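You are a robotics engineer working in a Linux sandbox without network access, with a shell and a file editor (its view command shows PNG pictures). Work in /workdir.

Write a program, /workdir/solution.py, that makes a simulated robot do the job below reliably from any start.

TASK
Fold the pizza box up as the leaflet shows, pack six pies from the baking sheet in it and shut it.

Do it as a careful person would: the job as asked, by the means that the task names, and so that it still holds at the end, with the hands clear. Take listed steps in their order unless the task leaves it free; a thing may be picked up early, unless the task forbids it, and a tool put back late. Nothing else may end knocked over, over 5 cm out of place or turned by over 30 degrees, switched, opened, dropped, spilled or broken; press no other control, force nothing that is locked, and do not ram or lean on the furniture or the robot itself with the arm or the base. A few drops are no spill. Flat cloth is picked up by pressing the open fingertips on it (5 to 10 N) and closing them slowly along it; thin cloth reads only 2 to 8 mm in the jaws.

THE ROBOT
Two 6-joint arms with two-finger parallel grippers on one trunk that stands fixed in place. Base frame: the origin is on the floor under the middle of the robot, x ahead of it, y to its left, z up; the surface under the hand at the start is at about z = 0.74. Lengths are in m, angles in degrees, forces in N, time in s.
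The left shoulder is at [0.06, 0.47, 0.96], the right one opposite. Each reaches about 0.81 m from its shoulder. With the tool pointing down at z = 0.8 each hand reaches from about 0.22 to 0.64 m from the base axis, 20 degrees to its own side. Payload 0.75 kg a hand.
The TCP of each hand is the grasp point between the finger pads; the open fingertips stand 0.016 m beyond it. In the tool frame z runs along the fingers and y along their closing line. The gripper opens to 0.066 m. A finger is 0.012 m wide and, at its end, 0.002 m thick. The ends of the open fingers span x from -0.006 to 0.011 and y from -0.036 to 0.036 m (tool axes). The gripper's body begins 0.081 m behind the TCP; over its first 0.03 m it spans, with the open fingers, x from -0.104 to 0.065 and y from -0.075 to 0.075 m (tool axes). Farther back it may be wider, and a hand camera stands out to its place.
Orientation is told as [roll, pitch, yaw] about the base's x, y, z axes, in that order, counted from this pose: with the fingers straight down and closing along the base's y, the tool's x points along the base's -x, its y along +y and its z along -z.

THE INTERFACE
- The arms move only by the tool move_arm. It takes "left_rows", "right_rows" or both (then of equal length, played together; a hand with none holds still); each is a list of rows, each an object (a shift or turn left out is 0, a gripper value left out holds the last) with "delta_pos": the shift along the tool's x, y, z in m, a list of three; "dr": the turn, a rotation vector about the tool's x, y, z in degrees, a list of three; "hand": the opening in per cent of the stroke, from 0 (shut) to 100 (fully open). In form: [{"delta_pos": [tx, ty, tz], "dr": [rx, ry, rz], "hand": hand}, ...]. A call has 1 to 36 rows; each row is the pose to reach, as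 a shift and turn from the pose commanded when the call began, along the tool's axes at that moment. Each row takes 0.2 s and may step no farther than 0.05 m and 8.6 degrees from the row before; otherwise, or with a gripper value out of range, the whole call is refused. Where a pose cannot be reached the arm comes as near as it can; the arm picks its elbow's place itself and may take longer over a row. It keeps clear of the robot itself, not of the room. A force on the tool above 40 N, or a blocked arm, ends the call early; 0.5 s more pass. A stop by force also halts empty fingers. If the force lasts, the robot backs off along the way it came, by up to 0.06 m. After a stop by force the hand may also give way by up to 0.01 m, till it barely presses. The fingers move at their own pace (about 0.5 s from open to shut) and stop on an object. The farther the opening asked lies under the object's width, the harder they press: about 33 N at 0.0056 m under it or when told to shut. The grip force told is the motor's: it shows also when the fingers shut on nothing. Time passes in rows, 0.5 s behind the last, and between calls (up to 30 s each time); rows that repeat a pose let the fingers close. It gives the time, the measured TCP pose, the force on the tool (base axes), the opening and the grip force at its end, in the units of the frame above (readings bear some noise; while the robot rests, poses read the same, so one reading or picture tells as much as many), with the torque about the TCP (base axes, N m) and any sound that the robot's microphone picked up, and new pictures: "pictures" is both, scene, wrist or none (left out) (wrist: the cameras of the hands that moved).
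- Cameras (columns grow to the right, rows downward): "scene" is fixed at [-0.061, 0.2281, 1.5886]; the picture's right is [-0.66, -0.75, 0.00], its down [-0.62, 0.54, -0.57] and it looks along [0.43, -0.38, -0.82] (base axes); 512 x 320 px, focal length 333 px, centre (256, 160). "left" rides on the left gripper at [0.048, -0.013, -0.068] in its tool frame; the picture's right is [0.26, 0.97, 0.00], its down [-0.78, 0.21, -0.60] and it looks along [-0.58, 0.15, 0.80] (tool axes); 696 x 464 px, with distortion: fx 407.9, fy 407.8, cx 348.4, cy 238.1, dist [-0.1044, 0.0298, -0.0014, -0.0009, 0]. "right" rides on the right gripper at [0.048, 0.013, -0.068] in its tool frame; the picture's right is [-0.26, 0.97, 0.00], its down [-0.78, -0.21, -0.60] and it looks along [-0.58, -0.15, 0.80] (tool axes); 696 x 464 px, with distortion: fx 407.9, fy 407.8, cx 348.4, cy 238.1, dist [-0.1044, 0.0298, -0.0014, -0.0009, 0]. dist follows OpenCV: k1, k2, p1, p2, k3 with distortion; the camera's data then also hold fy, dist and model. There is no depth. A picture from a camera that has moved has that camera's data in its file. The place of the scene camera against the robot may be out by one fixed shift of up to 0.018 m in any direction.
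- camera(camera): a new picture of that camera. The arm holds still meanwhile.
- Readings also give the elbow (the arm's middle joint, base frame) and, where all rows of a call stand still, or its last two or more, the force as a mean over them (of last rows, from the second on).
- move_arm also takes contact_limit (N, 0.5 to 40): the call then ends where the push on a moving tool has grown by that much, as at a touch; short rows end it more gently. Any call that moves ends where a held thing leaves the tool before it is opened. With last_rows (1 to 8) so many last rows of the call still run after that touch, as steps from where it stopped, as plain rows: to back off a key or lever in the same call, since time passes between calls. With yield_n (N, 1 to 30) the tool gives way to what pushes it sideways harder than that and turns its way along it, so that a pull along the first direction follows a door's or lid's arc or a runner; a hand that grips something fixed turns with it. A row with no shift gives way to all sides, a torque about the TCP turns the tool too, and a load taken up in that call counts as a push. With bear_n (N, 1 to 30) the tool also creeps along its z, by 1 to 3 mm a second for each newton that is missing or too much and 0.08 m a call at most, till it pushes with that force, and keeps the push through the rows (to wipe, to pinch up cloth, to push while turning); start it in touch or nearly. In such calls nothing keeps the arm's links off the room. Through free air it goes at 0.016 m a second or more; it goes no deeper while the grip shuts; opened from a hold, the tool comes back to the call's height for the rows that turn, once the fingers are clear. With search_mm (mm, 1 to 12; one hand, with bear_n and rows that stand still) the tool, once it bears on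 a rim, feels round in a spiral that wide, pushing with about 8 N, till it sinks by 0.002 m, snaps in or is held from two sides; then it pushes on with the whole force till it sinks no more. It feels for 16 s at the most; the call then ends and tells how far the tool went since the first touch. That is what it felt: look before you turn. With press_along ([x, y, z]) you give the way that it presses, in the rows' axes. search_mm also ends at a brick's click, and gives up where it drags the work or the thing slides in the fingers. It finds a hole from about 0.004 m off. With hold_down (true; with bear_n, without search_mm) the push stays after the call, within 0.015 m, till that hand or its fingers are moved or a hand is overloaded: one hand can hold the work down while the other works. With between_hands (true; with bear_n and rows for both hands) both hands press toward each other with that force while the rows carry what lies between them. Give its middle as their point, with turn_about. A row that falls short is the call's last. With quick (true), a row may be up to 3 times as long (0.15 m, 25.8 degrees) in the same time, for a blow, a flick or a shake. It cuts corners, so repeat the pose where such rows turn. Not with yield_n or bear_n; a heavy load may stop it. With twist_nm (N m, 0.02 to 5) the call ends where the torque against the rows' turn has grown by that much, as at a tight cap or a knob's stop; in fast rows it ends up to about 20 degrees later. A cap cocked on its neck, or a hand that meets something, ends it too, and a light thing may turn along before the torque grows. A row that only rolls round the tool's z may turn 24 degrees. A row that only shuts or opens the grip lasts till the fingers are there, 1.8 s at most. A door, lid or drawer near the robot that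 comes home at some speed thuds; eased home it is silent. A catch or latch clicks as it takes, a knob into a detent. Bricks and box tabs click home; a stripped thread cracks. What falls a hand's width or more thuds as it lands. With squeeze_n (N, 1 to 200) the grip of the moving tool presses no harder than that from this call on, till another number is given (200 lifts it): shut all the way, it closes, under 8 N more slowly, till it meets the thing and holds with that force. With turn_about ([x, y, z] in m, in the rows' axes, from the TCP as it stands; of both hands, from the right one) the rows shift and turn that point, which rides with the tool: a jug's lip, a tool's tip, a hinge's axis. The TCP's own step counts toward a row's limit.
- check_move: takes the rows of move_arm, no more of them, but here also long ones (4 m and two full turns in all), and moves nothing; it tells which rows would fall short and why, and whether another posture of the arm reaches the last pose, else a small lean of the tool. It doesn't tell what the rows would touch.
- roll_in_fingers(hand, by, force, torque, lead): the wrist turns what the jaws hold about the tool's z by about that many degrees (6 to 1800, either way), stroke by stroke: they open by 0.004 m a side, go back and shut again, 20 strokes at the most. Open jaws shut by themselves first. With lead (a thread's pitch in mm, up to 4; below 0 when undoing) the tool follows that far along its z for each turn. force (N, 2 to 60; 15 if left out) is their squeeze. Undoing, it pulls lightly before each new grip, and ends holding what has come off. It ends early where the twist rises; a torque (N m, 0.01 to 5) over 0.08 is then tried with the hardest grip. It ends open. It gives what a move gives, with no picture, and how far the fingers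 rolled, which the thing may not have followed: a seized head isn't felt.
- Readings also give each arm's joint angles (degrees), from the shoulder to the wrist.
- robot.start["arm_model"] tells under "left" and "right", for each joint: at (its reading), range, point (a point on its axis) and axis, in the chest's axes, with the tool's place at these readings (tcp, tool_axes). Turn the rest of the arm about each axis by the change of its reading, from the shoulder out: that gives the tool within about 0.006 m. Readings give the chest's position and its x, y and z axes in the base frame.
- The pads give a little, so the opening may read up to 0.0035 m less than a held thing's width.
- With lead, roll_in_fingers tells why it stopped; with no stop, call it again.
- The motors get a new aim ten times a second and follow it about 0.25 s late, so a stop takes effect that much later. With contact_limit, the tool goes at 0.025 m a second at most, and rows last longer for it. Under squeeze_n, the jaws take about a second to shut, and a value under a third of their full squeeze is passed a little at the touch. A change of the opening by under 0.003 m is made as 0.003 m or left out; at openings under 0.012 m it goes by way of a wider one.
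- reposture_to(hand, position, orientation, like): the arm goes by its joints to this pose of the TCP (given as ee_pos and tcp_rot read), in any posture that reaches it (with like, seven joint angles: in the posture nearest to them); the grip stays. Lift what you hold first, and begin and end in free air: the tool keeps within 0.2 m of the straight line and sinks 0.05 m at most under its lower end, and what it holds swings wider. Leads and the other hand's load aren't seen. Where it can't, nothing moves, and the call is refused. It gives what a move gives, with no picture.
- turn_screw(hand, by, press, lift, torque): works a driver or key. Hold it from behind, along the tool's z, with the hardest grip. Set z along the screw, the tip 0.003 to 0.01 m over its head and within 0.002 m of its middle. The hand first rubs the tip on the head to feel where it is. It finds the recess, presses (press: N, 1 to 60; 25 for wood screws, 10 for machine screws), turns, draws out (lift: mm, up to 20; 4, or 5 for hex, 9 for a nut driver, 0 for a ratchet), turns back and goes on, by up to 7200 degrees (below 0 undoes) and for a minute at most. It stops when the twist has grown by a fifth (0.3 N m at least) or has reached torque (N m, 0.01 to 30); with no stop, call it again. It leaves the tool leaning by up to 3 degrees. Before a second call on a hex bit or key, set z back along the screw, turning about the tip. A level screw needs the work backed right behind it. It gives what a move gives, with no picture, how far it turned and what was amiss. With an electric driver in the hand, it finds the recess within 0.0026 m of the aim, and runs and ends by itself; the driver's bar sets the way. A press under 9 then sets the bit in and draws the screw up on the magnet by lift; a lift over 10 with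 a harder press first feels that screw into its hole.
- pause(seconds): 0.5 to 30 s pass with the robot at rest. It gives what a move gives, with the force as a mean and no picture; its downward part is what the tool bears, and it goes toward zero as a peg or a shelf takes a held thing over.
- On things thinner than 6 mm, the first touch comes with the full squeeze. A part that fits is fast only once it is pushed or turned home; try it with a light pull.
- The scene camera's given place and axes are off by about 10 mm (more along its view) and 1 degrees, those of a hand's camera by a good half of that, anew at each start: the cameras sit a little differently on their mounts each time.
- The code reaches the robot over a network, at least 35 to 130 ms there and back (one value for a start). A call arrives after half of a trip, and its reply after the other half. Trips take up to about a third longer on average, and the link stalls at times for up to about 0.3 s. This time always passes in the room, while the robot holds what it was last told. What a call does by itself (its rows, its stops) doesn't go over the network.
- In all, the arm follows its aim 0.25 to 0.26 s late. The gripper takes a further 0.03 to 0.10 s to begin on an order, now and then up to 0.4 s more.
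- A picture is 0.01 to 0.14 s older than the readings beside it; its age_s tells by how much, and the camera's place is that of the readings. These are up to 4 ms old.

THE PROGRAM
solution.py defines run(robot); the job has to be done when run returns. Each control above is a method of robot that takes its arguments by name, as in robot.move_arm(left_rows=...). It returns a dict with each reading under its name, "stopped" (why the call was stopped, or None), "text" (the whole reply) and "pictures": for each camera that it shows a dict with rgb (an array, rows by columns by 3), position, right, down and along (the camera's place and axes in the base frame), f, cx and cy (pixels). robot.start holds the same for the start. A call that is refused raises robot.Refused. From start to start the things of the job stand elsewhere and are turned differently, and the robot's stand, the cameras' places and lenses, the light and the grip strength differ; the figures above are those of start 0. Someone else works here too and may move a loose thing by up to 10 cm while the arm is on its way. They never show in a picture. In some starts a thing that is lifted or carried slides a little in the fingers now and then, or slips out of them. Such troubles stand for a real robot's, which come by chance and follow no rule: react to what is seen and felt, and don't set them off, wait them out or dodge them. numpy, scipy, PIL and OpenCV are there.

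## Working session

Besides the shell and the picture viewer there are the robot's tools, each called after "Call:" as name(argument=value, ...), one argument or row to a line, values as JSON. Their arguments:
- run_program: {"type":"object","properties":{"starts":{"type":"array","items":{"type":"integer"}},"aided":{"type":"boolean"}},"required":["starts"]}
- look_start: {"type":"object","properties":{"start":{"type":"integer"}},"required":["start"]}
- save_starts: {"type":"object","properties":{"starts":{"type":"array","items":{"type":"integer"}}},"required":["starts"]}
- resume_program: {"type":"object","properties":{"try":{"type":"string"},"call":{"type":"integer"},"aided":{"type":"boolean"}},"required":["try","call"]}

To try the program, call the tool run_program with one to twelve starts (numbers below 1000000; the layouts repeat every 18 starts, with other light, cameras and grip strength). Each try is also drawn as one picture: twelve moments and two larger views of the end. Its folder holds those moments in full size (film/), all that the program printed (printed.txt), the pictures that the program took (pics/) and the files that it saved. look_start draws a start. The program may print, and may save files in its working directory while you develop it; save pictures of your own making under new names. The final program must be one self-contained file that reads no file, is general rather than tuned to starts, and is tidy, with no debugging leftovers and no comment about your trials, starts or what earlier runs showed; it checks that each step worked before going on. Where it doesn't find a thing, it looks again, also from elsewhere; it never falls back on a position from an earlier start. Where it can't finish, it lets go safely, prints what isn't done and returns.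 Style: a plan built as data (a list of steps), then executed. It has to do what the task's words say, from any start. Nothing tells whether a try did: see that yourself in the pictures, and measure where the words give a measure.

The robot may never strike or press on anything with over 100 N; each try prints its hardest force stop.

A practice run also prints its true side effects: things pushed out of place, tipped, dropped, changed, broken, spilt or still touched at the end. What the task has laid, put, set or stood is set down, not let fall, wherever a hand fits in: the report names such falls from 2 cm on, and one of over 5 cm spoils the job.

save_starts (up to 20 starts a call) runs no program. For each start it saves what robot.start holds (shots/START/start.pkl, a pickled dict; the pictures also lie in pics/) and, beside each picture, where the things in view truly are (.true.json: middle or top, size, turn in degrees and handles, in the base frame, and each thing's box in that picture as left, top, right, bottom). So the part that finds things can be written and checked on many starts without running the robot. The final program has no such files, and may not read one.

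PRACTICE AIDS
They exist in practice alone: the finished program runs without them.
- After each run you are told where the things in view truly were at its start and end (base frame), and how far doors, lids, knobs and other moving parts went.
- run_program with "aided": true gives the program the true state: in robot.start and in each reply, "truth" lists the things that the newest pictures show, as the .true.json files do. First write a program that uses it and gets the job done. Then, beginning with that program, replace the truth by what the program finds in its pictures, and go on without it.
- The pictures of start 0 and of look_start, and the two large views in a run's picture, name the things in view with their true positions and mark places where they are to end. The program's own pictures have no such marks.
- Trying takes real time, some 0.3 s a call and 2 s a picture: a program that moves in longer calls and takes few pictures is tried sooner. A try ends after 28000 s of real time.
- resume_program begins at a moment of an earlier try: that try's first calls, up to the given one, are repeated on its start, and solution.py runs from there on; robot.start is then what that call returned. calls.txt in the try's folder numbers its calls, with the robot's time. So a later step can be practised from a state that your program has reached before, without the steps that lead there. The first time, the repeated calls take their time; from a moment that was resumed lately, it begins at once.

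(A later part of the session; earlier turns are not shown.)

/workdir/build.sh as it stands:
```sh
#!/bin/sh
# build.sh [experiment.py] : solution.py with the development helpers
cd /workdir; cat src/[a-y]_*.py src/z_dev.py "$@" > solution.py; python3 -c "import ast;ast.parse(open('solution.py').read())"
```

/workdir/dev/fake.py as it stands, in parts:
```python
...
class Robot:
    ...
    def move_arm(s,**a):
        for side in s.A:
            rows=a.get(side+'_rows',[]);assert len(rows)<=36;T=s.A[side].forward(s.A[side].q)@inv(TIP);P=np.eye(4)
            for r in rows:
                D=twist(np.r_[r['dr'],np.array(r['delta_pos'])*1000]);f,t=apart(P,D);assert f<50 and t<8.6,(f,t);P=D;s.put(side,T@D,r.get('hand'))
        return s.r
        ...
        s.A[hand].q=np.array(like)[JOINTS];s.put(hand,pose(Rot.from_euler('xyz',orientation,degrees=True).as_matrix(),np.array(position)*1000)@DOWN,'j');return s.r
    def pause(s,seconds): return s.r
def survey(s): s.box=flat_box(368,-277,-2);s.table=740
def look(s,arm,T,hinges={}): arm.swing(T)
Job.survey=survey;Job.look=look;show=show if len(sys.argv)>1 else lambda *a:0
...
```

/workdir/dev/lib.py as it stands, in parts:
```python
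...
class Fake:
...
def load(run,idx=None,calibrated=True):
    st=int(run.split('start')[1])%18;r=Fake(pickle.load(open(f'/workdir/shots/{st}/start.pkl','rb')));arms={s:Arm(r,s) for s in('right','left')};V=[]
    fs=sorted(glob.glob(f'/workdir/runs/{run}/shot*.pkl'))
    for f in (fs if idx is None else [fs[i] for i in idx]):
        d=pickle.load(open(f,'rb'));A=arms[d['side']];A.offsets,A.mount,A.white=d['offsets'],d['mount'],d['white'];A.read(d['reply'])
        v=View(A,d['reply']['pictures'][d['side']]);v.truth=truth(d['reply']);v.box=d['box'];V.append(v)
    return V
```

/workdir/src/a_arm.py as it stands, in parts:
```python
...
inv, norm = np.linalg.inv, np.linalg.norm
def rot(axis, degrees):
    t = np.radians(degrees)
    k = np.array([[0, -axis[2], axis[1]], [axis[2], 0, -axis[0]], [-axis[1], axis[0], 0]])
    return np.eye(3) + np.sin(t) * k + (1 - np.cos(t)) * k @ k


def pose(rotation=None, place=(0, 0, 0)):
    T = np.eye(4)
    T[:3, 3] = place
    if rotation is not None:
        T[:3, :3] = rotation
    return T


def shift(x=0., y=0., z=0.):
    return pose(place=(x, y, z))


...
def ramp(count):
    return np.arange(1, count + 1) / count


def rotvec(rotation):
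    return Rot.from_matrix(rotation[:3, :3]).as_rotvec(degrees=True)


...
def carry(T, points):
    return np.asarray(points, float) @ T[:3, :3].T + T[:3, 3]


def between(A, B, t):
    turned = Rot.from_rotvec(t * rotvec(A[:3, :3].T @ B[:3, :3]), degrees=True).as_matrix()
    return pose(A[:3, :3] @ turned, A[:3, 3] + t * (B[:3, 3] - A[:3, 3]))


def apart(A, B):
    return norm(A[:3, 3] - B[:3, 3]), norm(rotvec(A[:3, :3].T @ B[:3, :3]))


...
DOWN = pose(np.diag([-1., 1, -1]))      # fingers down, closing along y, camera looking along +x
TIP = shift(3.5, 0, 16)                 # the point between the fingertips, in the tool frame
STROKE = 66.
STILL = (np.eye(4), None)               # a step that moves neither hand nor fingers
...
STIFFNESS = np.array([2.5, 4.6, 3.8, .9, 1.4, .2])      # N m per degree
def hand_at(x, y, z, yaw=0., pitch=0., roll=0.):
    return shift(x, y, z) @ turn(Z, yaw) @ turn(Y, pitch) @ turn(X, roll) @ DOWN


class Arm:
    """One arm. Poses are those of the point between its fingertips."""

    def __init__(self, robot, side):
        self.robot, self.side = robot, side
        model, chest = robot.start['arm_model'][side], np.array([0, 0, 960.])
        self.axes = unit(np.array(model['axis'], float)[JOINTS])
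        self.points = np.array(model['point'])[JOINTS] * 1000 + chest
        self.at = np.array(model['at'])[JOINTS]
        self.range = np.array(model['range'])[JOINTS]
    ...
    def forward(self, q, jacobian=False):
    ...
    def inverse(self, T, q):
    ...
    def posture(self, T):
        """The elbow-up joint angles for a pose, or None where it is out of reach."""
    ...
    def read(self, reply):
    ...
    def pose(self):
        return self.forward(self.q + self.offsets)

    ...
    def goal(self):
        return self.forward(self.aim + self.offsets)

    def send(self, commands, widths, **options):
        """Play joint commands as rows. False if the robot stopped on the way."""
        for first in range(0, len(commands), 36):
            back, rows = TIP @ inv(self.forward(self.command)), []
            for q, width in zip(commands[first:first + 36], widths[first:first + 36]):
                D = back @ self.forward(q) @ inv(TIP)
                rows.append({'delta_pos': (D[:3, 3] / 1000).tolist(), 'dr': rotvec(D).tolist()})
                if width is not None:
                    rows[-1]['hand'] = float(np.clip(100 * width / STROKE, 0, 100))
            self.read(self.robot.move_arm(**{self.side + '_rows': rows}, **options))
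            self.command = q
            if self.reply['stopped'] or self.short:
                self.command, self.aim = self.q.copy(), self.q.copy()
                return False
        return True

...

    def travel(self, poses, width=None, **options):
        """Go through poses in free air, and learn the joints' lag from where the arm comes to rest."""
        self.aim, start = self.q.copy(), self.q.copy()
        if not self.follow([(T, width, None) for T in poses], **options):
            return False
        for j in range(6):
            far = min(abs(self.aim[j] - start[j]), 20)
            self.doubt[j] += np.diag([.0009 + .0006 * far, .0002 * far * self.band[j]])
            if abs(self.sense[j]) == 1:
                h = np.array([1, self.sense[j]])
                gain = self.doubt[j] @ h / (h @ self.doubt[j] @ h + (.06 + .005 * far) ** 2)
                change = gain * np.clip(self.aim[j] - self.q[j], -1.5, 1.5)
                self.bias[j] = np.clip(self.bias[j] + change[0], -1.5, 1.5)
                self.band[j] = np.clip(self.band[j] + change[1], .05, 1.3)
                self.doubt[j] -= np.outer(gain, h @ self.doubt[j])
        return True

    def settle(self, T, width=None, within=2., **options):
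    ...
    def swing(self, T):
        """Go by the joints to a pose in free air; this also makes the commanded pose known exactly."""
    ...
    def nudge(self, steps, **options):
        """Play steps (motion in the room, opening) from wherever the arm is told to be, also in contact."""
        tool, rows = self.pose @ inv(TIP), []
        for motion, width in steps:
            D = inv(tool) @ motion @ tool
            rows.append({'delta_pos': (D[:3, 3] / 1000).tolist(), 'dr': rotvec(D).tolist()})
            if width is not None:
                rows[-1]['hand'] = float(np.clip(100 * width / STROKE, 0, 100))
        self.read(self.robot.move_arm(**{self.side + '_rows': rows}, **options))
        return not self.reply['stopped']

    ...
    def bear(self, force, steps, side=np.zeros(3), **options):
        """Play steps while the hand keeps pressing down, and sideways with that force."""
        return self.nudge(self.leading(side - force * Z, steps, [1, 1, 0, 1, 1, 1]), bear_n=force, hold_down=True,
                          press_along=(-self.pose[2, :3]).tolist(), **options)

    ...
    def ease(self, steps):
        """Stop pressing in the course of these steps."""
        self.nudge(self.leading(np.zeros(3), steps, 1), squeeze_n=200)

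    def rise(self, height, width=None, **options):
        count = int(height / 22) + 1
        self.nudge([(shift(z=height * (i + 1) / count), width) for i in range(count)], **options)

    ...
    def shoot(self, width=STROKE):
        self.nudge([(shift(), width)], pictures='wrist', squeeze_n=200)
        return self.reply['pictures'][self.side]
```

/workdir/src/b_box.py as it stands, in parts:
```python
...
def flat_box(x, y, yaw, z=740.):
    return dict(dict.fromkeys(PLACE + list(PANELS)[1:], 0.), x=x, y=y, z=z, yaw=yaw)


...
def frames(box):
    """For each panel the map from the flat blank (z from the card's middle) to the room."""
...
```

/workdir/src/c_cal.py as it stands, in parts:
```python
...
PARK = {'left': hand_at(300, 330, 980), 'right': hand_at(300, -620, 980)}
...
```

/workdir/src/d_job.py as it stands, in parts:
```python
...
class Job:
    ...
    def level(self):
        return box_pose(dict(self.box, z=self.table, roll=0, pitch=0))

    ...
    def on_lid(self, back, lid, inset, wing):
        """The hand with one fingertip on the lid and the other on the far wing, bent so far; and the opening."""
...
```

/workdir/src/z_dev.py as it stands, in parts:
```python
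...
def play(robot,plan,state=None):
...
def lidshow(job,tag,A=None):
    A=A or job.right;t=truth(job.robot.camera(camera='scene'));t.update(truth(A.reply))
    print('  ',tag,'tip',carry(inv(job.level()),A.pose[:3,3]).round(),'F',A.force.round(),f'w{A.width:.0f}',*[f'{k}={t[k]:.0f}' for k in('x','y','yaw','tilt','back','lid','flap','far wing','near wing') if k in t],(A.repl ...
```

Call:
resume_program(
  try="054_start0",
  call=436,
  aided=true,
)

```text
start 0: the program ran to its end; ended at 1490 s after 263 calls; force stops 1, the hardest at 45 N; side effects: pie box right side is still touched; picture: runs/063_start0/film.png
truly, at the start (base frame, m): pizza box middle [0.368, -0.277, 0.741], turned 178.0 degrees; pie middle [0.316, 0.184, 0.755], turned -74.0 degrees; pizza box inside top [0.368, -0.279, 0.743], turned 178.0 degrees; pie middle [0.413, 0.118, 0.755], turned 138.0 degrees; pie middle [0.479, 0.215, 0.755], turned -148.0 degrees; pie middle [0.331, 0.102, 0.755], turned 175.0 degrees; pie middle [0.494, 0.134, 0.755], turned 101.0 degrees; pie middle [0.397, 0.2, 0.755], turned -111.0 degrees; baking sheet middle [0.405, 0.159, 0.744], turned 101.0 degrees; pizza box front wall middle [0.373, -0.145, 0.741], turned to -0.0 degrees (shut 90.0, open 0.0); pizza box wall top middle [0.374, -0.116, 0.741], turned to -0.0 degrees (shut 90.0, open 0.0); pizza box right front ear middle [0.246, -0.14, 0.741], turned to -0.0 degrees (shut 90.0, open 0.0); pizza box inner wall middle [0.375, -0.088, 0.741], turned to 0.0 degrees (shut 90.0, open 0.0); pizza box right side middle [0.241, -0.273, 0.741], turned to 0.0 degrees (shut 90.0, open 0.0); pizza box left front ear middle [0.5, -0.149, 0.741], turned to -0.0 degrees (shut 90.0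, open 0.0); pizza box left side middle [0.495, -0.281, 0.741], turned to 0.0 degrees (shut 90.0, open 0.0)
truly, at the end (base frame, m): pizza box middle [0.397, -0.236, 0.742], turned -180.0 degrees; pie middle [0.316, 0.184, 0.755], turned -74.0 degrees; pie middle [0.413, 0.118, 0.755], turned 138.0 degrees; pie middle [0.479, 0.215, 0.755], turned -148.0 degrees; pie middle [0.331, 0.102, 0.755], turned 175.0 degrees; pie middle [0.494, 0.134, 0.755], turned 101.0 degrees; pie middle [0.397, 0.2, 0.755], turned -111.0 degrees; pizza box right side middle [0.296, -0.236, 0.767], turned to 90.7 degrees (shut 90.0, open 0.0); pizza box wall top middle [0.397, -0.133, 0.793], turned to 81.5 degrees (shut 90.0, open 0.0); pizza box front wall middle [0.397, -0.13, 0.767], turned to 89.5 degrees (shut 90.0, open 0.0); pizza box lid flap middle [0.397, -0.52, 0.911], turned to 100.3 degrees (shut 90.0, open 0.0); pizza box right back ear middle [0.325, -0.34, 0.767], turned to 89.6 degrees (shut 90.0, open 0.0); pizza box left side middle [0.498, -0.236, 0.767], turned to 91.5 degrees (shut 90.0, open 0.0); pizza box left lid wing middle [0.508, -0.457, 0.841], turned to 46.8 degrees (shut 90.0, open 0.0); pizza box back wall middle [0.397, -0.367, 0.749], turned to 17.5 degrees (shut 90.0, open 0.0); pizza box lid middle [0.397, -0.464, 0.828], turned to 26.7 degrees (shut 90.0, open 0.0)
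truly, parts that move: pizza box front wall turns from 90 (shut) to 0 (open) degrees: -0 at the start, -0 to 89.5 on the way, 89.5 at the end; pizza box wall top turns from 90 (shut) to 0 (open) degrees: -0 at the start, -0 to 81.5 on the way, 81.5 at the end; pizza box right front ear turns from 90 (shut) to 0 (open) degrees: -0 at the start, -0 to -0 on the way, -0 at the end; pizza box inner wall turns from 90 (shut) to 0 (open) degrees: 0 at the start, 0 to 97.8 on the way, 97.7 at the end; pizza box right side turns from 90 (shut) to 0 (open) degrees: 0 at the start, 0 to 91.2 on the way, 90.7 at the end; pizza box left front ear turns from 90 (shut) to 0 (open) degrees: -0 at the start, -0 to -0 on the way, -0 at the end; pizza box left side turns from 90 (shut) to 0 (open) degrees: 0 at the start, 0 to 91.5 on the way, 91.5 at the end; pizza box left back ear turns from 90 (shut) to 0 (open) degrees: 71.8 at the start, 71.6 to 147.2 on the way, 87.6 at the end
a104.8 
   turn in -40,-24.4 out -21,-22.9 l3 F4,2,24 w22 g0 d0,-4,-0 a132.8 
   turn in -39,-24.6 out -24,-23.1 l3 F6,3,21 w22 g0 d0,-4,-0 a146.7 
   turn in -40,-24.6 out -19,-22.9 l4 F1,-0,21 w24 g0 d0,-4,-0 a133.0 
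   turn in -40,-24.7 out 4,-21.4 l4 F3,1,24 w46 g0 d0,-4,-0 a89.5 
 look10 sh0.86 ov0.97 at 412,-242,2 err[-0.6  3.4  0.7  0.3] far back ear=90/87.9
== fold_ear near back ear square @ 638
 look11 sh0.86 ov0.96 at 413,-242,2 err[-0.2  3.5  1.3  0.2]
   press in -40,-24.6 out 19,-20.2 l4 F-1,-2,24 w66 g0 d0,-3,-0 a65.2 
   turn in -39,-24.6 out 7,-21.5 l4 F-4,-3,22 w47 g0 d-1,-5,-0 a81.1 
   turn in -39,-24.5 out -5,-22.0 l4 F-3,-3,22 w35 g0 d-1,-6,-0 a101.7 
   turn in -39,-24.6 out -21,-23.1 l4 F-0,-3,24 w21 g0 d-2,-7,-0 a133.0 
   turn in -41,-24.6 out -26,-23.1 l3 F-3,-3,19 w21 g0 d-2,-7,-0 a149.7 
   turn in -40,-24.5 out -20,-22.6 l4 F-1,-2,18 w24 g0 d-2,-7,-0 a133.3 
   turn in -39,-24.5 out 5,-20.9 l4 F1,-2,21 w46 g0 d-1,-6,-0 a89.7 
 look12 sh0.86 ov0.97 at 413,-245,2 err[ 1.7  1.7 -2.3  0. ] near back ear=92/89.8
== move_box 400 -235 0 @ 657
 look13 sh0.69 ov0.93 at 402,-235,1 err[ 2.   2.1 -0.4  0.8] far side=91/91.5
== hold_box @ 664
   hold 46 [-103.3   53.3   37.6] 1.8 [  5.3 -10.5  12.2]
== inspect flap @ 671
 look14 sh0.73 ov0.99 at 396,-234,2 err[-2.3  1.6 -0.9  1.7] flap=101/99.7
== lift_lid @ 673
   [30, 0, 85] tip [  46. -321.  138.] F [ 0.  0. -5.] w2 x=399 y=-236 yaw=0 tilt=1 lid=12 flap=82 far wing=47 near wing=96 
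   [60, 0, 75] tip [  44. -228.  229.] F [-6. -2. -2.] w2 x=399 y=-236 yaw=0 tilt=1 lid=12 flap=73 far wing=47 near wing=96 
   [90, 6, 58] tip [ 47. -78. 260.] F [-1. -4.  2.] w2 x=398 y=-236 yaw=0 tilt=1 back=86 lid=10 flap=59 far wing=47 near wing=96 
   [50, 20, 70] tip [  45. -201.  242.] F [7. 3. 0.] w2 x=398 y=-236 yaw=0 tilt=1 back=62 lid=4 flap=74 far wing=47 near wing=96 
   [30, 68, 58] tip [  48. -114.  236.] F [ 2. -2.  5.] w2 x=398 y=-236 yaw=0 tilt=0 lid=62 flap=61 far wing=47 near wing=96 
   [26, 24, 95] tip [  44. -271.  187.] F [7. 2. 0.] w2 x=397 y=-236 yaw=0 tilt=0 lid=30 flap=93 far wing=47 near wing=96 
   [22, 20, 114] tip [  44. -293.  161.] F [-0.  0.  2.] w2 x=397 y=-236 yaw=0 tilt=0 lid=27 flap=112 far wing=47 near wing=96 
   free tip [  46. -221.  301.] F [ 2.  0. -5.] w24 x=397 y=-236 yaw=0 tilt=0 back=18 lid=27 flap=100 far wing=47 
== lidshow end @ 698
   end tip [  46. -221.  301.] F [ 2.  0. -5.] w24 x=397 y=-236 yaw=0 tilt=0 back=18 lid=27 flap=100 far wing=47 
== end @ 699
```

```bash
cd /workdir; cat > exp/e1.py <<'E'
def final(job):
    A=job.right
    for f in (4,8):
        A.bear(f,[STILL]*6);lidshow(job,f)
    A.ease([(shift(z=10*t),None) for t in ramp(5)]);lidshow(job,'eased')
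    A.rise(100);lidshow(job,'up');job.robot.pause(seconds=20);A.shoot();lidshow(job,'later')
def pre(job):
    job.right.swing(hand_at(400,-560,1050,-60))
def run(robot):
    global VERBOSE,QUIET
    VERBOSE=60
    S=lambda *a:('swing_lid',list(a))
    play(robot,[(pre,),('swing_lid',[(15,15,30,0),(25,22,30,0),(40,28,30,0)],True),S((55,35,30,0),(64,42,30,0)),S((64,42,30,20),(64,42,30,50)),S((66,44,32,75)),S((66,44,35,100)),S((78,48,35,100)),S((87,58,35,100)),
    S((87,60,35,50),(87,60,35,0)),('free_box',),S((88,75,35,0)),S((88,82,35,0)),S((90,88,35,0)),(final,)],'/workdir/runs/063_start0/state699.pkl')
E
./build.sh exp/e1.py; grep -v "^   r " runs/063_start0/printed.txt | cut -c1-130 | head -48
```

```text
== raise_flap far wing 90 @ 436
 look0 sh0.88 ov0.99 at 412,-272,3 err[ 0.1  1.5 -0.6 -0.1] far wing=0/0.1
   close in -12,2.9 out 46,0.6 l-2 F15,-0,23 w58 g7 d-0,-1,-1 a0.4 
   roll in -10,3.6 out 20,27.7 l39 F-10,5,32 w38 g0 d-1,-1,-1 a21.8 
   free in -13,104.2 out 52,118.5 l13 F1,-0,-4 w66 g0 d1,-2,-1 a21.8 
 look1 sh0.78 ov0.99 at 412,-274,3 err[-1.5  0.4 -1.4  0.9] far wing=21/21.8
   close in -10,3.0 out 42,2.8 l-0 F13,-1,20 w53 g7 d1,-0,-1 a22.0 
   roll in -3,4.0 out 21,33.5 l51 F5,4,30 w38 g6 d1,-0,-1 a81.8 
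   # 484 stopped in row 3 (right hand): the force on the tool passed 
   free in -7,101.2 out 57,115.5 l13 F2,0,-4 w66 g0 d2,3,-2 a47.0 
 look2 sh0.75 ov0.99 at 419,-268,1 err[ 4.6  3.4 -0.5  0.4] far wing=52/47.0
== raise_flap near wing 168 @ 489
 look3 sh0.73 ov0.93 at 416,-270,2 err[ 1.8  1.5 -0.6  0.5] near wing=-2/0.4
   close in -18,2.8 out 38,1.0 l-2 F-10,3,28 w56 g7 d-2,-1,-1 a0.7 
   roll in -18,3.8 out 15,39.1 l47 F-3,-4,24 w48 g6 d-2,-1,-1 a64.2 
   free in -14,109.6 out 49,125.8 l15 F1,-0,-4 w65 g0 d-3,-0,-1 a35.8 
 look4 sh0.88 ov0.92 at 415,-269,1 err[ 1.9  1.5 -0.7  0.5] near wing=37/35.8
   close in -16,2.8 out 28,2.6 l-0 F-8,2,24 w44 g4 d-2,-1,-0 a37.4 
   roll in -16,3.9 out 3,23.9 l46 F1,-3,25 w28 g0 d-2,-1,-0 a105.4 
   free in -15,108.3 out 40,123.9 l16 F-0,-1,-4 w57 g0 d-6,-0,-0 a61.7 
 look5 sh0.87 ov0.92 at 409,-266,1 err[ 0.4  3.3 -0.2  0.5] near wing=63/61.7
   press in -43,3.0 out 22,5.4 l2 F-6,1,21 w65 g0 d-0,-3,-0 a61.7 
   lean in -43,4.2 out -9,34.4 l42 F-2,-2,22 w45 g0 d-0,-3,-0 a109.5 
   over in -34,3.8 out -11,24.5 l43 F-12,-0,22 w31 g0 d-0,-2,1 a121.1 
   over in -34,4.0 out -23,14.8 l43 F-13,-1,21 w16 g0 d-1,-1,1 a146.6 
   over in -33,4.1 out -26,10.3 l43 F-14,-0,21 w9 g10 d1,-1,1 a160.0 
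   back in -31,3.1 out 20,10.3 l8 F-8,0,20 w51 g0 d8,-0,2 a95.9 
== raise_flap flap 174 @ 558
 look6 sh0.67 ov0.99 at 421,-265,3 err[ 3.   1.3 -0.   0. ] flap=0/0.3
   close in -13,3.1 out 40,1.7 l-1 F5,-3,20 w53 g5 d-3,-1,-0 a0.5 
   roll in -12,4.1 out 19,38.1 l47 F0,-1,29 w46 g6 d-3,-1,-0 a60.6 
   free in -20,103.8 out 44,118.1 l13 F1,-0,-4 w66 g0 d-3,-0,-0 a33.3 
 look7 sh0.81 ov1.00 at 414,-266,3 err[-3.7 -1.1  0.9  0.2] flap=42/33.3
   press in -29,3.2 out 37,5.5 l2 F4,-2,21 w66 g0 d4,1,-0 a33.3 
   lean in -10,4.3 out 15,26.6 l42 F3,-5,28 w33 g0 d4,9,-0 a86.5 
   over in -8,4.3 out 4,15.8 l42 F7,-7,21 w17 g0 d4,9,-0 a109.1 
   over in -7,4.4 out -3,7.7 l41 F4,-8,21 w5 g0 d3,10,-1 a124.2 
   back in -7,3.1 out 32,8.2 l7 F-4,-5,19 w40 g0 d2,13,-1 a73.7 
 look8 sh0.77 ov0.99 at 414,-249,3 err[-1.8 -0.2 -0.2  0.9] flap=77/73.7
   press in -45,3.1 out 18,5.7 l2 F2,-1,14 w63 g0 d2,0,-1 a73.7 
   lean in -45,4.2 out -9,37.1 l42 F1,0,24 w49 g0 d2,0,-1 a108.2 
   over in -43,4.0 out -18,26.3 l42 F-0,-1,24 w34 g0 d2,-1,-1 a126.2 
   over in -39,4.1 out -25,17.1 l42 F1,-3,22 w19 g0 d2,0,-1 a148.1 
   over in -38,4.3 out -31,9.8 l42 F3,-5,20 w8 g15 d2,0,-1 a166.1 
   back in -37,3.2 out 17,11.0 l8 F-5,-5,18 w55 g0 d1,2,-1 a99.8 
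== fold_ear far back ear square @ 619
 look9 sh0.87 ov0.97 at 415,-241,2 err[-0.1  3.4  1.   0.2]
   press in -40,-24.6 out 19,-20.2 l3 F0,0,18 w66 g0 d0,-3,-0 a71.6 
```

Call:
resume_program(
  try="063_start0",
  call=699,
  aided=true,
)

```text
start 0: the program ran to its end; ended at 1555 s after 39 calls; force stops 1, the hardest at 45 N; side effects: pie box lid is still touched; picture: runs/064_start0/film.png
truly, at the start (base frame, m): pizza box middle [0.368, -0.277, 0.741], turned 178.0 degrees; pie middle [0.316, 0.184, 0.755], turned -74.0 degrees; pizza box inside top [0.368, -0.279, 0.743], turned 178.0 degrees; pie middle [0.413, 0.118, 0.755], turned 138.0 degrees; pie middle [0.479, 0.215, 0.755], turned -148.0 degrees; pie middle [0.331, 0.102, 0.755], turned 175.0 degrees; pie middle [0.494, 0.134, 0.755], turned 101.0 degrees; pie middle [0.397, 0.2, 0.755], turned -111.0 degrees; baking sheet middle [0.405, 0.159, 0.744], turned 101.0 degrees; pizza box front wall middle [0.373, -0.145, 0.741], turned to -0.0 degrees (shut 90.0, open 0.0); pizza box wall top middle [0.374, -0.116, 0.741], turned to -0.0 degrees (shut 90.0, open 0.0); pizza box right front ear middle [0.246, -0.14, 0.741], turned to -0.0 degrees (shut 90.0, open 0.0); pizza box inner wall middle [0.375, -0.088, 0.741], turned to 0.0 degrees (shut 90.0, open 0.0); pizza box right side middle [0.241, -0.273, 0.741], turned to 0.0 degrees (shut 90.0, open 0.0); pizza box left front ear middle [0.5, -0.149, 0.741], turned to -0.0 degrees (shut 90.0, open 0.0); pizza box left side middle [0.495, -0.281, 0.741], turned to 0.0 degrees (shut 90.0, open 0.0)
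truly, at the end (base frame, m): pizza box middle [0.403, -0.23, 0.741], turned -178.0 degrees; pie middle [0.316, 0.184, 0.755], turned -74.0 degrees; pie middle [0.413, 0.118, 0.755], turned 138.0 degrees; pie middle [0.479, 0.215, 0.755], turned -148.0 degrees; pie middle [0.331, 0.102, 0.755], turned 175.0 degrees; pie middle [0.494, 0.134, 0.755], turned 101.0 degrees; pie middle [0.397, 0.2, 0.755], turned -111.0 degrees; pizza box lid flap middle [0.401, -0.162, 0.88], turned to 99.5 degrees (shut 90.0, open 0.0); pizza box left lid wing middle [0.521, -0.25, 0.849], turned to -3.7 degrees (shut 90.0, open 0.0); pizza box lid middle [0.404, -0.256, 0.846], turned to 64.6 degrees (shut 90.0, open 0.0); pizza box left side middle [0.505, -0.227, 0.767], turned to 89.0 degrees (shut 90.0, open 0.0); pizza box wall top middle [0.4, -0.126, 0.793], turned to 81.6 degrees (shut 90.0, open 0.0); pizza box inner wall middle [0.4, -0.13, 0.768], turned to 97.5 degrees (shut 90.0, open 0.0); pizza box front wall middle [0.4, -0.123, 0.767], turned to 89.5 degrees (shut 90.0, open 0.0); pizza box right lid wing middle [0.308, -0.245, 0.831], turned to 94.1 degrees (shut 90.0, open 0.0); pizza box right side middle [0.302, -0.232, 0.767], turned to 90.4 degrees (shut 90.0, open 0.0)
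truly, parts that move: pizza box front wall turns from 90 (shut) to 0 (open) degrees: -0 at the start, -0 to 89.5 on the way, 89.5 at the end; pizza box wall top turns from 90 (shut) to 0 (open) degrees: -0 at the start, -0 to 81.6 on the way, 81.6 at the end; pizza box right front ear turns from 90 (shut) to 0 (open) degrees: -0 at the start, -0 to -0 on the way, -0 at the end; pizza box inner wall turns from 90 (shut) to 0 (open) degrees: 0 at the start, 0 to 97.8 on the way, 97.5 at the end; pizza box right side turns from 90 (shut) to 0 (open) degrees: 0 at the start, 0 to 91.2 on the way, 90.4 at the end; pizza box left front ear turns from 90 (shut) to 0 (open) degrees: -0 at the start, -0 to -0 on the way, -0 at the end; pizza box left side turns from 90 (shut) to 0 (open) degrees: 0 at the start, 0 to 91.5 on the way, 89 at the end; pizza box left back ear turns from 90 (shut) to 0 (open) degrees: 71.8 at the start, 71.6 to 147.2 on the way, 87.6 at the end
, 15, 30, 0), (25, 22, 30, 0), (40, 28, 30, 0)] True @ 700
   (40, 28, 30, 0) tip [  97. -214.  182.] F [ 8. -3. -1.] w64 x=397 y=-236 yaw=0 tilt=0 lid=32 flap=100 far wing=47 
== swing_lid [(55, 35, 30, 0), (64, 42, 30, 0)] @ 703
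   (64, 42, 30, 0) tip [ 97. -89. 203.] F [-6. -2. -1.] w64 x=397 y=-236 yaw=0 tilt=0 lid=47 flap=100 far wing=47 near wing=96 
== swing_lid [(64, 42, 30, 20), (64, 42, 30, 50)] @ 705
   (64, 42, 30, 50) tip [ 95. -80. 200.] F [ 6.  1. -1.] w59 x=397 y=-236 yaw=0 tilt=0 lid=47 flap=100 far wing=47 near wing=96 
== swing_lid [(66, 44, 32, 75)] @ 707
   (66, 44, 32, 75) tip [ 88. -62. 198.] F [ 4.  0. -1.] w55 x=397 y=-236 yaw=0 tilt=0 lid=51 flap=100 far wing=47 near wing=96 
== swing_lid [(66, 44, 35, 100)] @ 709
   (66, 44, 35, 100) tip [ 81. -60. 198.] F [11.  3. -0.] w50 x=397 y=-236 yaw=0 tilt=0 lid=52 flap=100 far wing=47 near wing=96 
== swing_lid [(78, 48, 35, 100)] @ 711
   (78, 48, 35, 100) tip [ 77.  -8. 178.] F [-10.  -4.  -0.] w50 x=397 y=-236 yaw=0 tilt=0 lid=58 flap=100 far wing=47 near wing=96 
== swing_lid [(87, 58, 35, 100)] @ 713
   (87, 58, 35, 100) tip [ 84.  29. 148.] F [-14. -12.   8.] w54 x=398 y=-236 yaw=0 tilt=0 lid=68 flap=100 far wing=29 near wing=94 
== swing_lid [(87, 60, 35, 50), (87, 60, 35, 0)] @ 715
   (87, 60, 35, 0) tip [ 93.  25. 142.] F [9. 5. 0.] w63 x=400 y=-234 yaw=1 tilt=0 lid=58 flap=100 far wing=38 near wing=94 
== free_box @ 717
== swing_lid [(88, 75, 35, 0)] @ 721
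   (88, 75, 35, 0) tip [ 93.  44. 103.] F [-5. -6.  3.] w64 x=401 y=-232 yaw=1 tilt=0 lid=72 flap=100 far wing=15 near wing=94 
== swing_lid [(88, 82, 35, 0)] @ 723
   (88, 82, 35, 0) tip [94. 51. 84.] F [-0. -0.  4.] w64 x=402 y=-231 yaw=1 tilt=0 lid=79 flap=100 far wing=4 near wing=94 
== swing_lid [(90, 88, 35, 0)] @ 725
   (90, 88, 35, 0) tip [97. 54. 65.] F [ 1. -0.  6.] w64 x=403 y=-231 yaw=1 tilt=4 lid=88 flap=100 far wing=-23 near wing=94 
== final @ 727
   4 tip [93. 55. 60.] F [2. 0. 5.] w64 x=402 y=-231 yaw=1 tilt=0 lid=90 flap=100 far wing=-17 near wing=94 
   8 tip [93. 55. 60.] F [ 2.  0. 10.] w64 x=402 y=-231 yaw=1 tilt=1 lid=90 far wing=-16 near wing=94 
   eased tip [91. 55. 63.] F [-2. -2. -2.] w64 x=402 y=-231 yaw=1 tilt=0 lid=89 flap=100 far wing=-18 near wing=94 
   up tip [ 88.  57. 151.] F [ 1.  1. -3.] w63 x=403 y=-230 yaw=2 tilt=0 lid=66 flap=100 far wing=-4 near wing=94 
   later tip [ 88.  58. 158.] F [ 1.  1. -2.] w63 x=403 y=-230 yaw=2 tilt=0 lid=65 flap=100 far wing=-4 near wing=94 
== end @ 738
```

```bash
cd /workdir; python3 - <<'E'
import pickle,numpy as np,cv2,glob
f=open('runs/064_start0/log.pkl','rb')
while 1:
    try: d=pickle.load(f)
    except EOFError: break
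    t={x['name']:x for x in d['reply'].get('truth',[])}
    if 'pizza box lid' in t and 'pizza box' in t:
        p=np.array(t['pizza box lid']['pivot'])-t['pizza box']['centre'];b=np.degrees(np.arctan2(p[2],-p[1]-.1066))
        print(d['n'],round(b),t['pizza box lid']['now'],end=' | ')
fs=sorted(glob.glob('runs/064_start0/pics/*scene.png'));print(fs)
g=lambda im:(255*(im/255.)**.6).astype(np.uint8)
ims=[cv2.resize(g(cv2.imread(f)[10:170,220:400]),(540,480),interpolation=cv2.INTER_CUBIC) for f in fs[-12:-6]]
cv2.imwrite('pics/a.png',np.vstack([np.hstack(ims[:3]),np.hstack(ims[3:])]))
E
```

```text
701 17 26.7 | 702 36 32.4 | 703 36 32.4 | 704 60 46.9 | 705 60 46.9 | 706 60 47.0 | 707 60 47.0 | 708 67 50.8 | 709 67 50.8 | 710 69 52.2 | 711 69 52.2 | 712 79 58.2 | 713 79 58.2 | 714 84 67.5 | 715 84 67.4 | 716 90 57.5 | 717 90 57.5 | 718 90 58.2 | 719 90 57.8 | 720 90 57.8 | 721 90 57.8 | 722 90 72.1 | 723 90 72.1 | 724 91 78.6 | 725 91 78.7 | 726 91 88.2 | 727 91 88.4 | 728 91 89.5 | 729 91 89.5 | 730 91 89.5 | 731 91 89.5 | 732 91 88.7 | 733 91 88.7 | 734 84 66.1 | 735 84 66.0 | 736 84 64.6 | 737 84 64.6 | 738 84 64.6 | ['runs/064_start0/pics/775_scene.png', 'runs/064_start0/pics/779_scene.png', 'runs/064_start0/pics/781_scene.png', 'runs/064_start0/pics/783_scene.png', 'runs/064_start0/pics/785_scene.png', 'runs/064_start0/pics/787_scene.png', 'runs/064_start0/pics/789_scene.png', 'runs/064_start0/pics/791_scene.png', 'runs/064_start0/pics/793_scene.png', 'runs/064_start0/pics/799_scene.png', 'runs/064_start0/pics/801_scene.png', 'runs/064_start0/pics/803_scene.png', 'runs/064_start0/pics/805_scene.png', 'runs/064_start0/pics/807_scene.png', 'runs/064_start0/pics/809_scene.png', 'runs/064_start0/pics/811_scene.png', 'runs/064_start0/pics/814_scene.png']
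```

```bash
cd /workdir; python3 - <<'E'
import numpy as np,cv2,glob
fs=sorted(glob.glob('runs/064_start0/pics/*scene.png'))
g=lambda im:(255*(im/255.)**.6).astype(np.uint8)
ims=[cv2.resize(g(cv2.imread(f)[5:145,250:400]),(450,420),interpolation=cv2.INTER_CUBIC) for f in fs[2:8]]
cv2.imwrite('pics/a.png',np.vstack([np.hstack(ims[:3]),np.hstack(ims[3:])]))
E
```

```text
(no output)
```

View /workdir/pics/a.png

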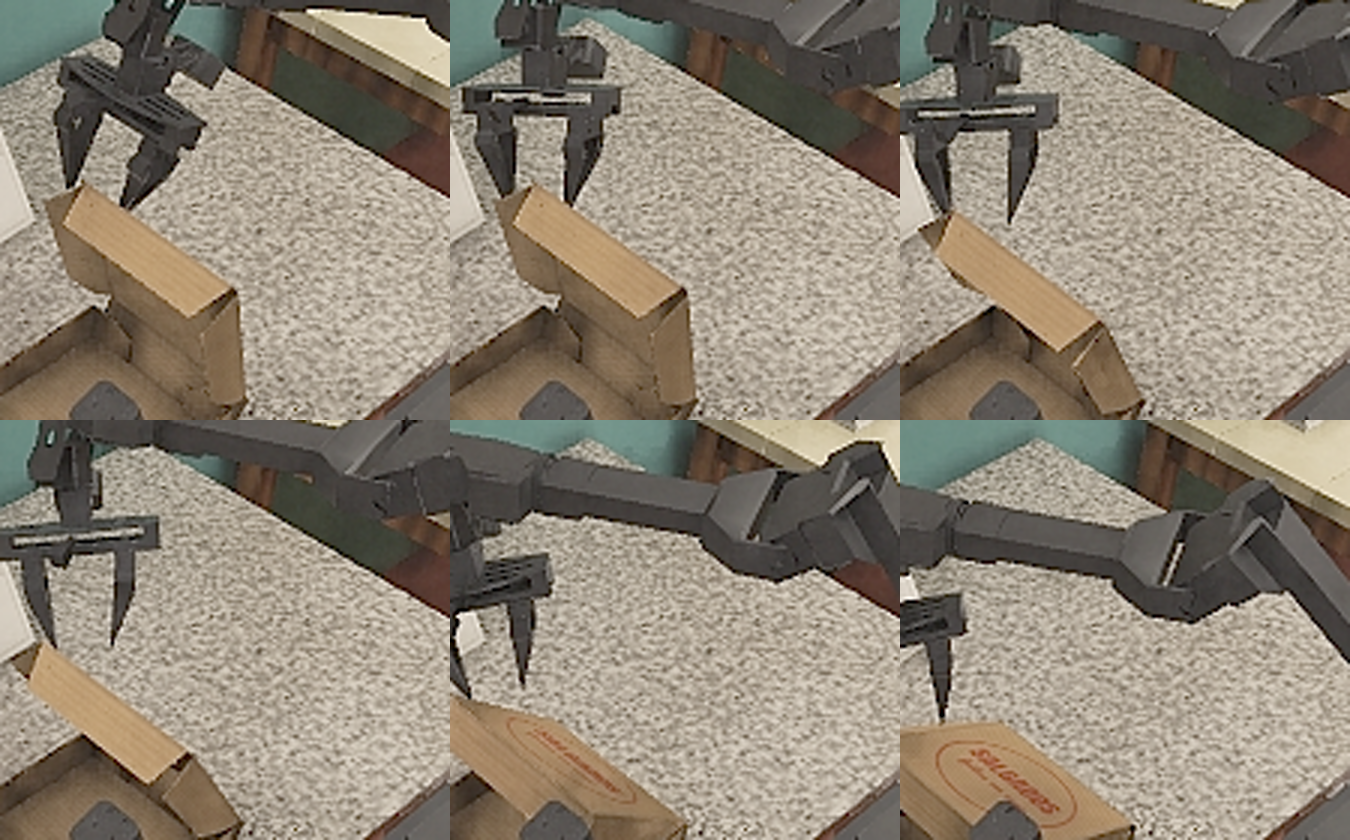

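```bash
cd /workdir
python3 - <<'E'
s=open('src/a_arm.py').read()
a=s.index("    def send(self");b=s.index("    def travel(self")
s=s[:a]+'''    def rows(self, commands):
        """Joint commands, each with an opening, as the rows of a call."""
        back = TIP @ inv(self.forward(self.command))
        return [row(back @ self.forward(q) @ inv(TIP), width) for q, width in commands]

    def course(self, stops, step=25., angle=6.):
        """Commands through stops (pose, opening, force that the fingertips exert) that allow for give and friction."""
        A, before, commands = self.goal, self.command, []
        for T, width, force in stops:
            far, turned = apart(A, T)
            for t in ramp(int(max(far / step, turned / angle)) + 1):
                q = self.inverse(between(A, T, t), self.aim + self.offsets) - self.offsets
                self.sense = np.clip(self.sense + (q - self.aim) / .06, -1, 1)
                self.aim = q
                give = 0 if force is None else self.forward(q, True)[1][:len(force)].T @ force / STIFFNESS
                command = q + self.bias + self.band * self.sense + give
                far, turned = apart(self.forward(before) @ inv(TIP), self.forward(command) @ inv(TIP))
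                commands += [(before + (command - before) * k, width) for k in ramp(int(max(far / 45, turned / 8)) + 1)]
                before = command
            A = T
        return commands

    def follow(self, stops, step=25., angle=6., **options):
        return drive({self: self.course(stops, step, angle)}, **options)

'''+s[b:]
s=s.replace('''        tool, rows = self.pose @ inv(TIP), []
        for motion, width in steps:
            D = inv(tool) @ motion @ tool
            rows.append({'delta_pos': (D[:3, 3] / 1000).tolist(), 'dr': rotvec(D).tolist()})
            if width is not None:
                rows[-1]['hand'] = float(np.clip(100 * width / STROKE, 0, 100))
''','''        tool = self.pose @ inv(TIP)
        rows = [row(inv(tool) @ motion @ tool, width) for motion, width in steps]
''')
s=s.replace('''class Arm:
''','''def row(motion, width):
    hand = {} if width is None else {'hand': float(np.clip(100 * width / STROKE, 0, 100))}
    return {'delta_pos': (motion[:3, 3] / 1000).tolist(), 'dr': rotvec(motion).tolist(), **hand}


def drive(courses, **options):
    """Play the courses of one or both arms. False if the robot stopped on the way."""
    count, robot = max(map(len, courses.values())), next(iter(courses)).robot
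    for first in range(0, count, 36):
        parts = {arm: (course + course[-1:] * count)[first:min(first + 36, count)] for arm, course in courses.items()}
        reply = robot.move_arm(**{arm.side + '_rows': arm.rows(part) for arm, part in parts.items()}, **options)
        for arm, part in parts.items():
            arm.read(reply)
            arm.command = part[-1][0]
            if reply['stopped'] or arm.short:
                arm.command, arm.aim = arm.q.copy(), arm.q.copy()
        if reply['stopped'] or arm.short:
            return False
    return True


class Arm:
''')
open('src/a_arm.py','w').write(s)
s=open('src/d_job.py').read()
s+='''
    def on_wing(self, back, lid, wing):
        """The left hand with the edge of its fingers across the near wing's rim, bent so far."""
        F = frames(dict(self.box, back=back, lid=lid))['lid']
        out, deep = 43.5 * np.cos(np.radians(wing)), 43.5 * np.sin(np.radians(wing)) - 16
        hand = self.level()[:3, :3] @ rot(X, -58) @ rot(Y, -19) @ rot(Z, 180) @ DOWN[:3, :3]
        return pose(hand, carry(F, [-103 - out * (1 if wing < 85 else .63) + 2, -308, deep]))

    def tuck(self, stops):
        """Both hands go with the lid and its wings."""
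        dense = [before + (np.array(after) - before) * t for before, after in zip(stops, stops[1:]) for t in ramp(8)]
        drive({self.right: self.right.course([(*self.on_lid(back, lid, 33, wing), None) for back, lid, wing in dense]),
               self.left: self.left.course([(self.on_wing(*angles), 0, None) for angles in dense])}, squeeze_n=200)
        lidshow(self, stops[-1])     # DEV
        lidshow(self, 'left', self.left)     # DEV
'''
open('src/d_job.py','w').write(s)
E
cd dev; cat > t4.py <<'E'
from lib import *
r=Fake(pickle.load(open('/workdir/shots/0/start.pkl','rb')));j=Job(r);j.table=740
for B in [(395,-215,-10),(400,-180,-5)]:
  j.box=flat_box(*B)
  for s in [(64,44,25),(64,44,47),(64,44,75),(64,44,100),(78,48,100),(87,58,100),(87,58,60)]:
    T,w=j.on_lid(s[0],s[1],33,s[2]);L=j.on_wing(*s);print(s,j.right.posture(T),carry(inv(j.level()),L[:3,3]),j.left.posture(L),(inv(j.level())@L)[:3,0].round(2))
E
python3 t4.py
```

```text
(64, 44, 25) [ 10.   29.4  73.9  22.6  92.8 105.8] [-140.4  -80.   189.7] [  75.9   54.4   44.9    4.8   20.8 -107.1] [0.9 0.3 0.2]
(64, 44, 47) [10.8 29.4 73.4 22.8 93.  93.9] [-130.7  -67.2  185.5] [  74.4   52.3   49.8    9.5   18.2 -112.3] [0.9 0.3 0.2]
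(64, 44, 75) [11.7 28.7 73.6 23.1 93.  77.6] [-112.3  -57.5  182.4] [  72.3   52.4   50.3   15.5   18.1 -119.1] [0.9 0.3 0.2]
(64, 44, 100) [12.3 27.7 74.6 23.2 92.8 63. ] [-96.2 -56.7 182.1] [  70.9   54.5   46.2   17.5   20.4 -121.6] [0.9 0.3 0.2]
(78, 48, 100) [ 23.7  40.8  54.6  12.3 102.9  80.4] [-96.2  -6.8 157.2] [  68.3   45.8   68.2   52.4   10.5 -158.3] [0.9 0.3 0.2]
(87, 58, 100) [ 28.   51.1  42.5  13.8 103.7  78.7] [-96.2  29.6 116.6] None [0.9 0.3 0.2]
(87, 58, 60) [ 26.5  50.8  43.7  13.3 103.1 108.4] [-122.8   26.6  120.8] None [0.9 0.3 0.2]
(64, 44, 25) [ 14.9  35.8  62.9  22.7  97.1 107.5] [-140.4  -80.   189.7] [ 76.   49.1  55.3  -9.9  16.  -90.5] [0.9 0.3 0.2]
(64, 44, 47) [15.6 35.8 62.3 22.9 97.3 95.6] [-130.7  -67.2  185.5] [ 74.6  47.2  59.7  -6.5  13.3 -94.4] [0.9 0.3 0.2]
(64, 44, 75) [16.5 35.2 62.6 23.2 97.3 79.2] [-112.3  -57.5  182.4] [  72.4   46.9   60.9    1.8   12.3 -103.6] [0.9 0.3 0.2]
(64, 44, 100) [17.1 34.1 63.9 23.3 96.9 64.6] [-96.2 -56.7 182.1] [  70.8   48.2   58.4    7.5   13.6 -109.8] [0.9 0.3 0.2]
(78, 48, 100) [ 27.9  50.1  37.4  12.6 110.8  81.4] [-96.2  -6.8 157.2] [  68.5   41.    77.3   64.7    4.1 -168.4] [0.9 0.3 0.2]
(87, 58, 100) None [-96.2  29.6 116.6] None [0.9 0.3 0.2]
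(87, 58, 60) None [-122.8   26.6  120.8] [ 69.6  38.2  91.2 -16.9  -9.7 -86.6] [0.9 0.3 0.2]
```

```bash
cd /workdir; sed -i 's/rot(X, -58) @ rot(Y, -19)/rot(X, .35 * (back + lid) - 90) @ rot(Y, -19)/' src/d_job.py; cd dev; python3 t4.py | head -7; cd ..; cat > exp/e1.py <<'E'
def final(job):
    A=job.right
    for f in (4,8):
        A.bear(f,[STILL]*6);lidshow(job,f)
    A.ease([(shift(z=10*t),None) for t in ramp(5)]);lidshow(job,'eased')
    A.rise(100);lidshow(job,'up');job.robot.pause(seconds=20);A.shoot();lidshow(job,'later')
def pre(job):
    job.right.swing(hand_at(400,-560,1050,-60))
def come(job):
    A=job.left;T=job.on_wing(64,44,20)
    A.swing(shift(*-25*job.level()[:3,0])@T@shift(z=-70));A.nudge([(shift(),0)]*3);A.swing(shift(*-25*job.level()[:3,0])@T@shift(z=-60));A.settle(T,0,step=12);lidshow(job,'left',A)
def go(job):
    A=job.left;A.travel([shift(*-20*job.level()[:3,0])@A.goal@shift(z=-60)]);A.swing(PARK['left']);lidshow(job,'gone')
def run(robot):
    global VERBOSE,QUIET
    VERBOSE=60
    S=lambda *a:('swing_lid',list(a));T=lambda *a:('tuck',list(a))
    play(robot,[('free_box',),('inspect','far side'),('move_box',395,-215,-10),(pre,),('swing_lid',[(15,15,33,0),(25,22,33,0),(40,28,33,0)],True),S((55,35,33,0),(64,44,33,0)),S((64,44,33,20),(64,44,33,40)),(come,),
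    T((64,44,40),(64,44,70)),T((64,44,70),(64,44,100)),T((64,44,100),(78,48,100)),T((78,48,100),(87,58,100)),T((87,58,100),(87,58,55)),(go,),
    S((87,60,33,0)),S((88,75,33,0)),S((88,82,33,0)),S((90,88,33,0)),(final,)],'/workdir/runs/063_start0/state699.pkl')
E
./build.sh exp/e1.py; cd dev; sed -i 's/    def pause(s,seconds): return s.r/    def pause(s,seconds): return s.r\n    def camera(s,camera): return s.r/' fake.py; sed -i "s/^def look(s,arm,T,hinges={}): arm.swing(T)/def look(s,arm,T,hinges={}): arm.swing(T)\nRobot.text=''/" fake.py; python3 fake.py 2>&1 | grep -E "!!|Error|TROUBLE|line|end" | head
```

```text
(64, 44, 25) [ 10.   29.4  73.9  22.6  92.8 105.8] [-140.4  -80.   189.7] [  76.3   57.9   35.     0.1   32.6 -104.3] [0.9 0.3 0.2]
(64, 44, 47) [10.8 29.4 73.4 22.8 93.  93.9] [-130.7  -67.2  185.5] [  74.9   54.9   41.6    2.4   29.  -107.2] [0.9 0.3 0.2]
(64, 44, 75) [11.7 28.7 73.6 23.1 93.  77.6] [-112.3  -57.5  182.4] [  72.9   54.8   42.4    6.    28.4 -111.6] [0.9 0.3 0.2]
(64, 44, 100) [12.3 27.7 74.6 23.2 92.8 63. ] [-96.2 -56.7 182.1] [  71.5   57.5   37.2    7.8   31.  -113.8] [0.9 0.3 0.2]
(78, 48, 100) [ 23.7  40.8  54.6  12.3 102.9  80.4] [-96.2  -6.8 157.2] [  69.7   48.2   56.7    7.8   26.5 -117.6] [0.9 0.2 0.2]
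(87, 58, 100) [ 28.   51.1  42.5  13.8 103.7  78.7] [-96.2  29.6 116.6] [  68.7   46.3   65.4    4.3   25.5 -117.7] [0.9 0.2 0.2]
(87, 58, 60) [ 26.5  50.8  43.7  13.3 103.1 108.4] [-122.8   26.6  120.8] [  71.3   43.7   69.5    0.1   23.9 -112. ] [0.9 0.2 0.2]
!! reach left [ 327.7  152.  1207.9] [ 51.7  30.5  13.   -5.3 135.1  47.6]
== end @ 763
```

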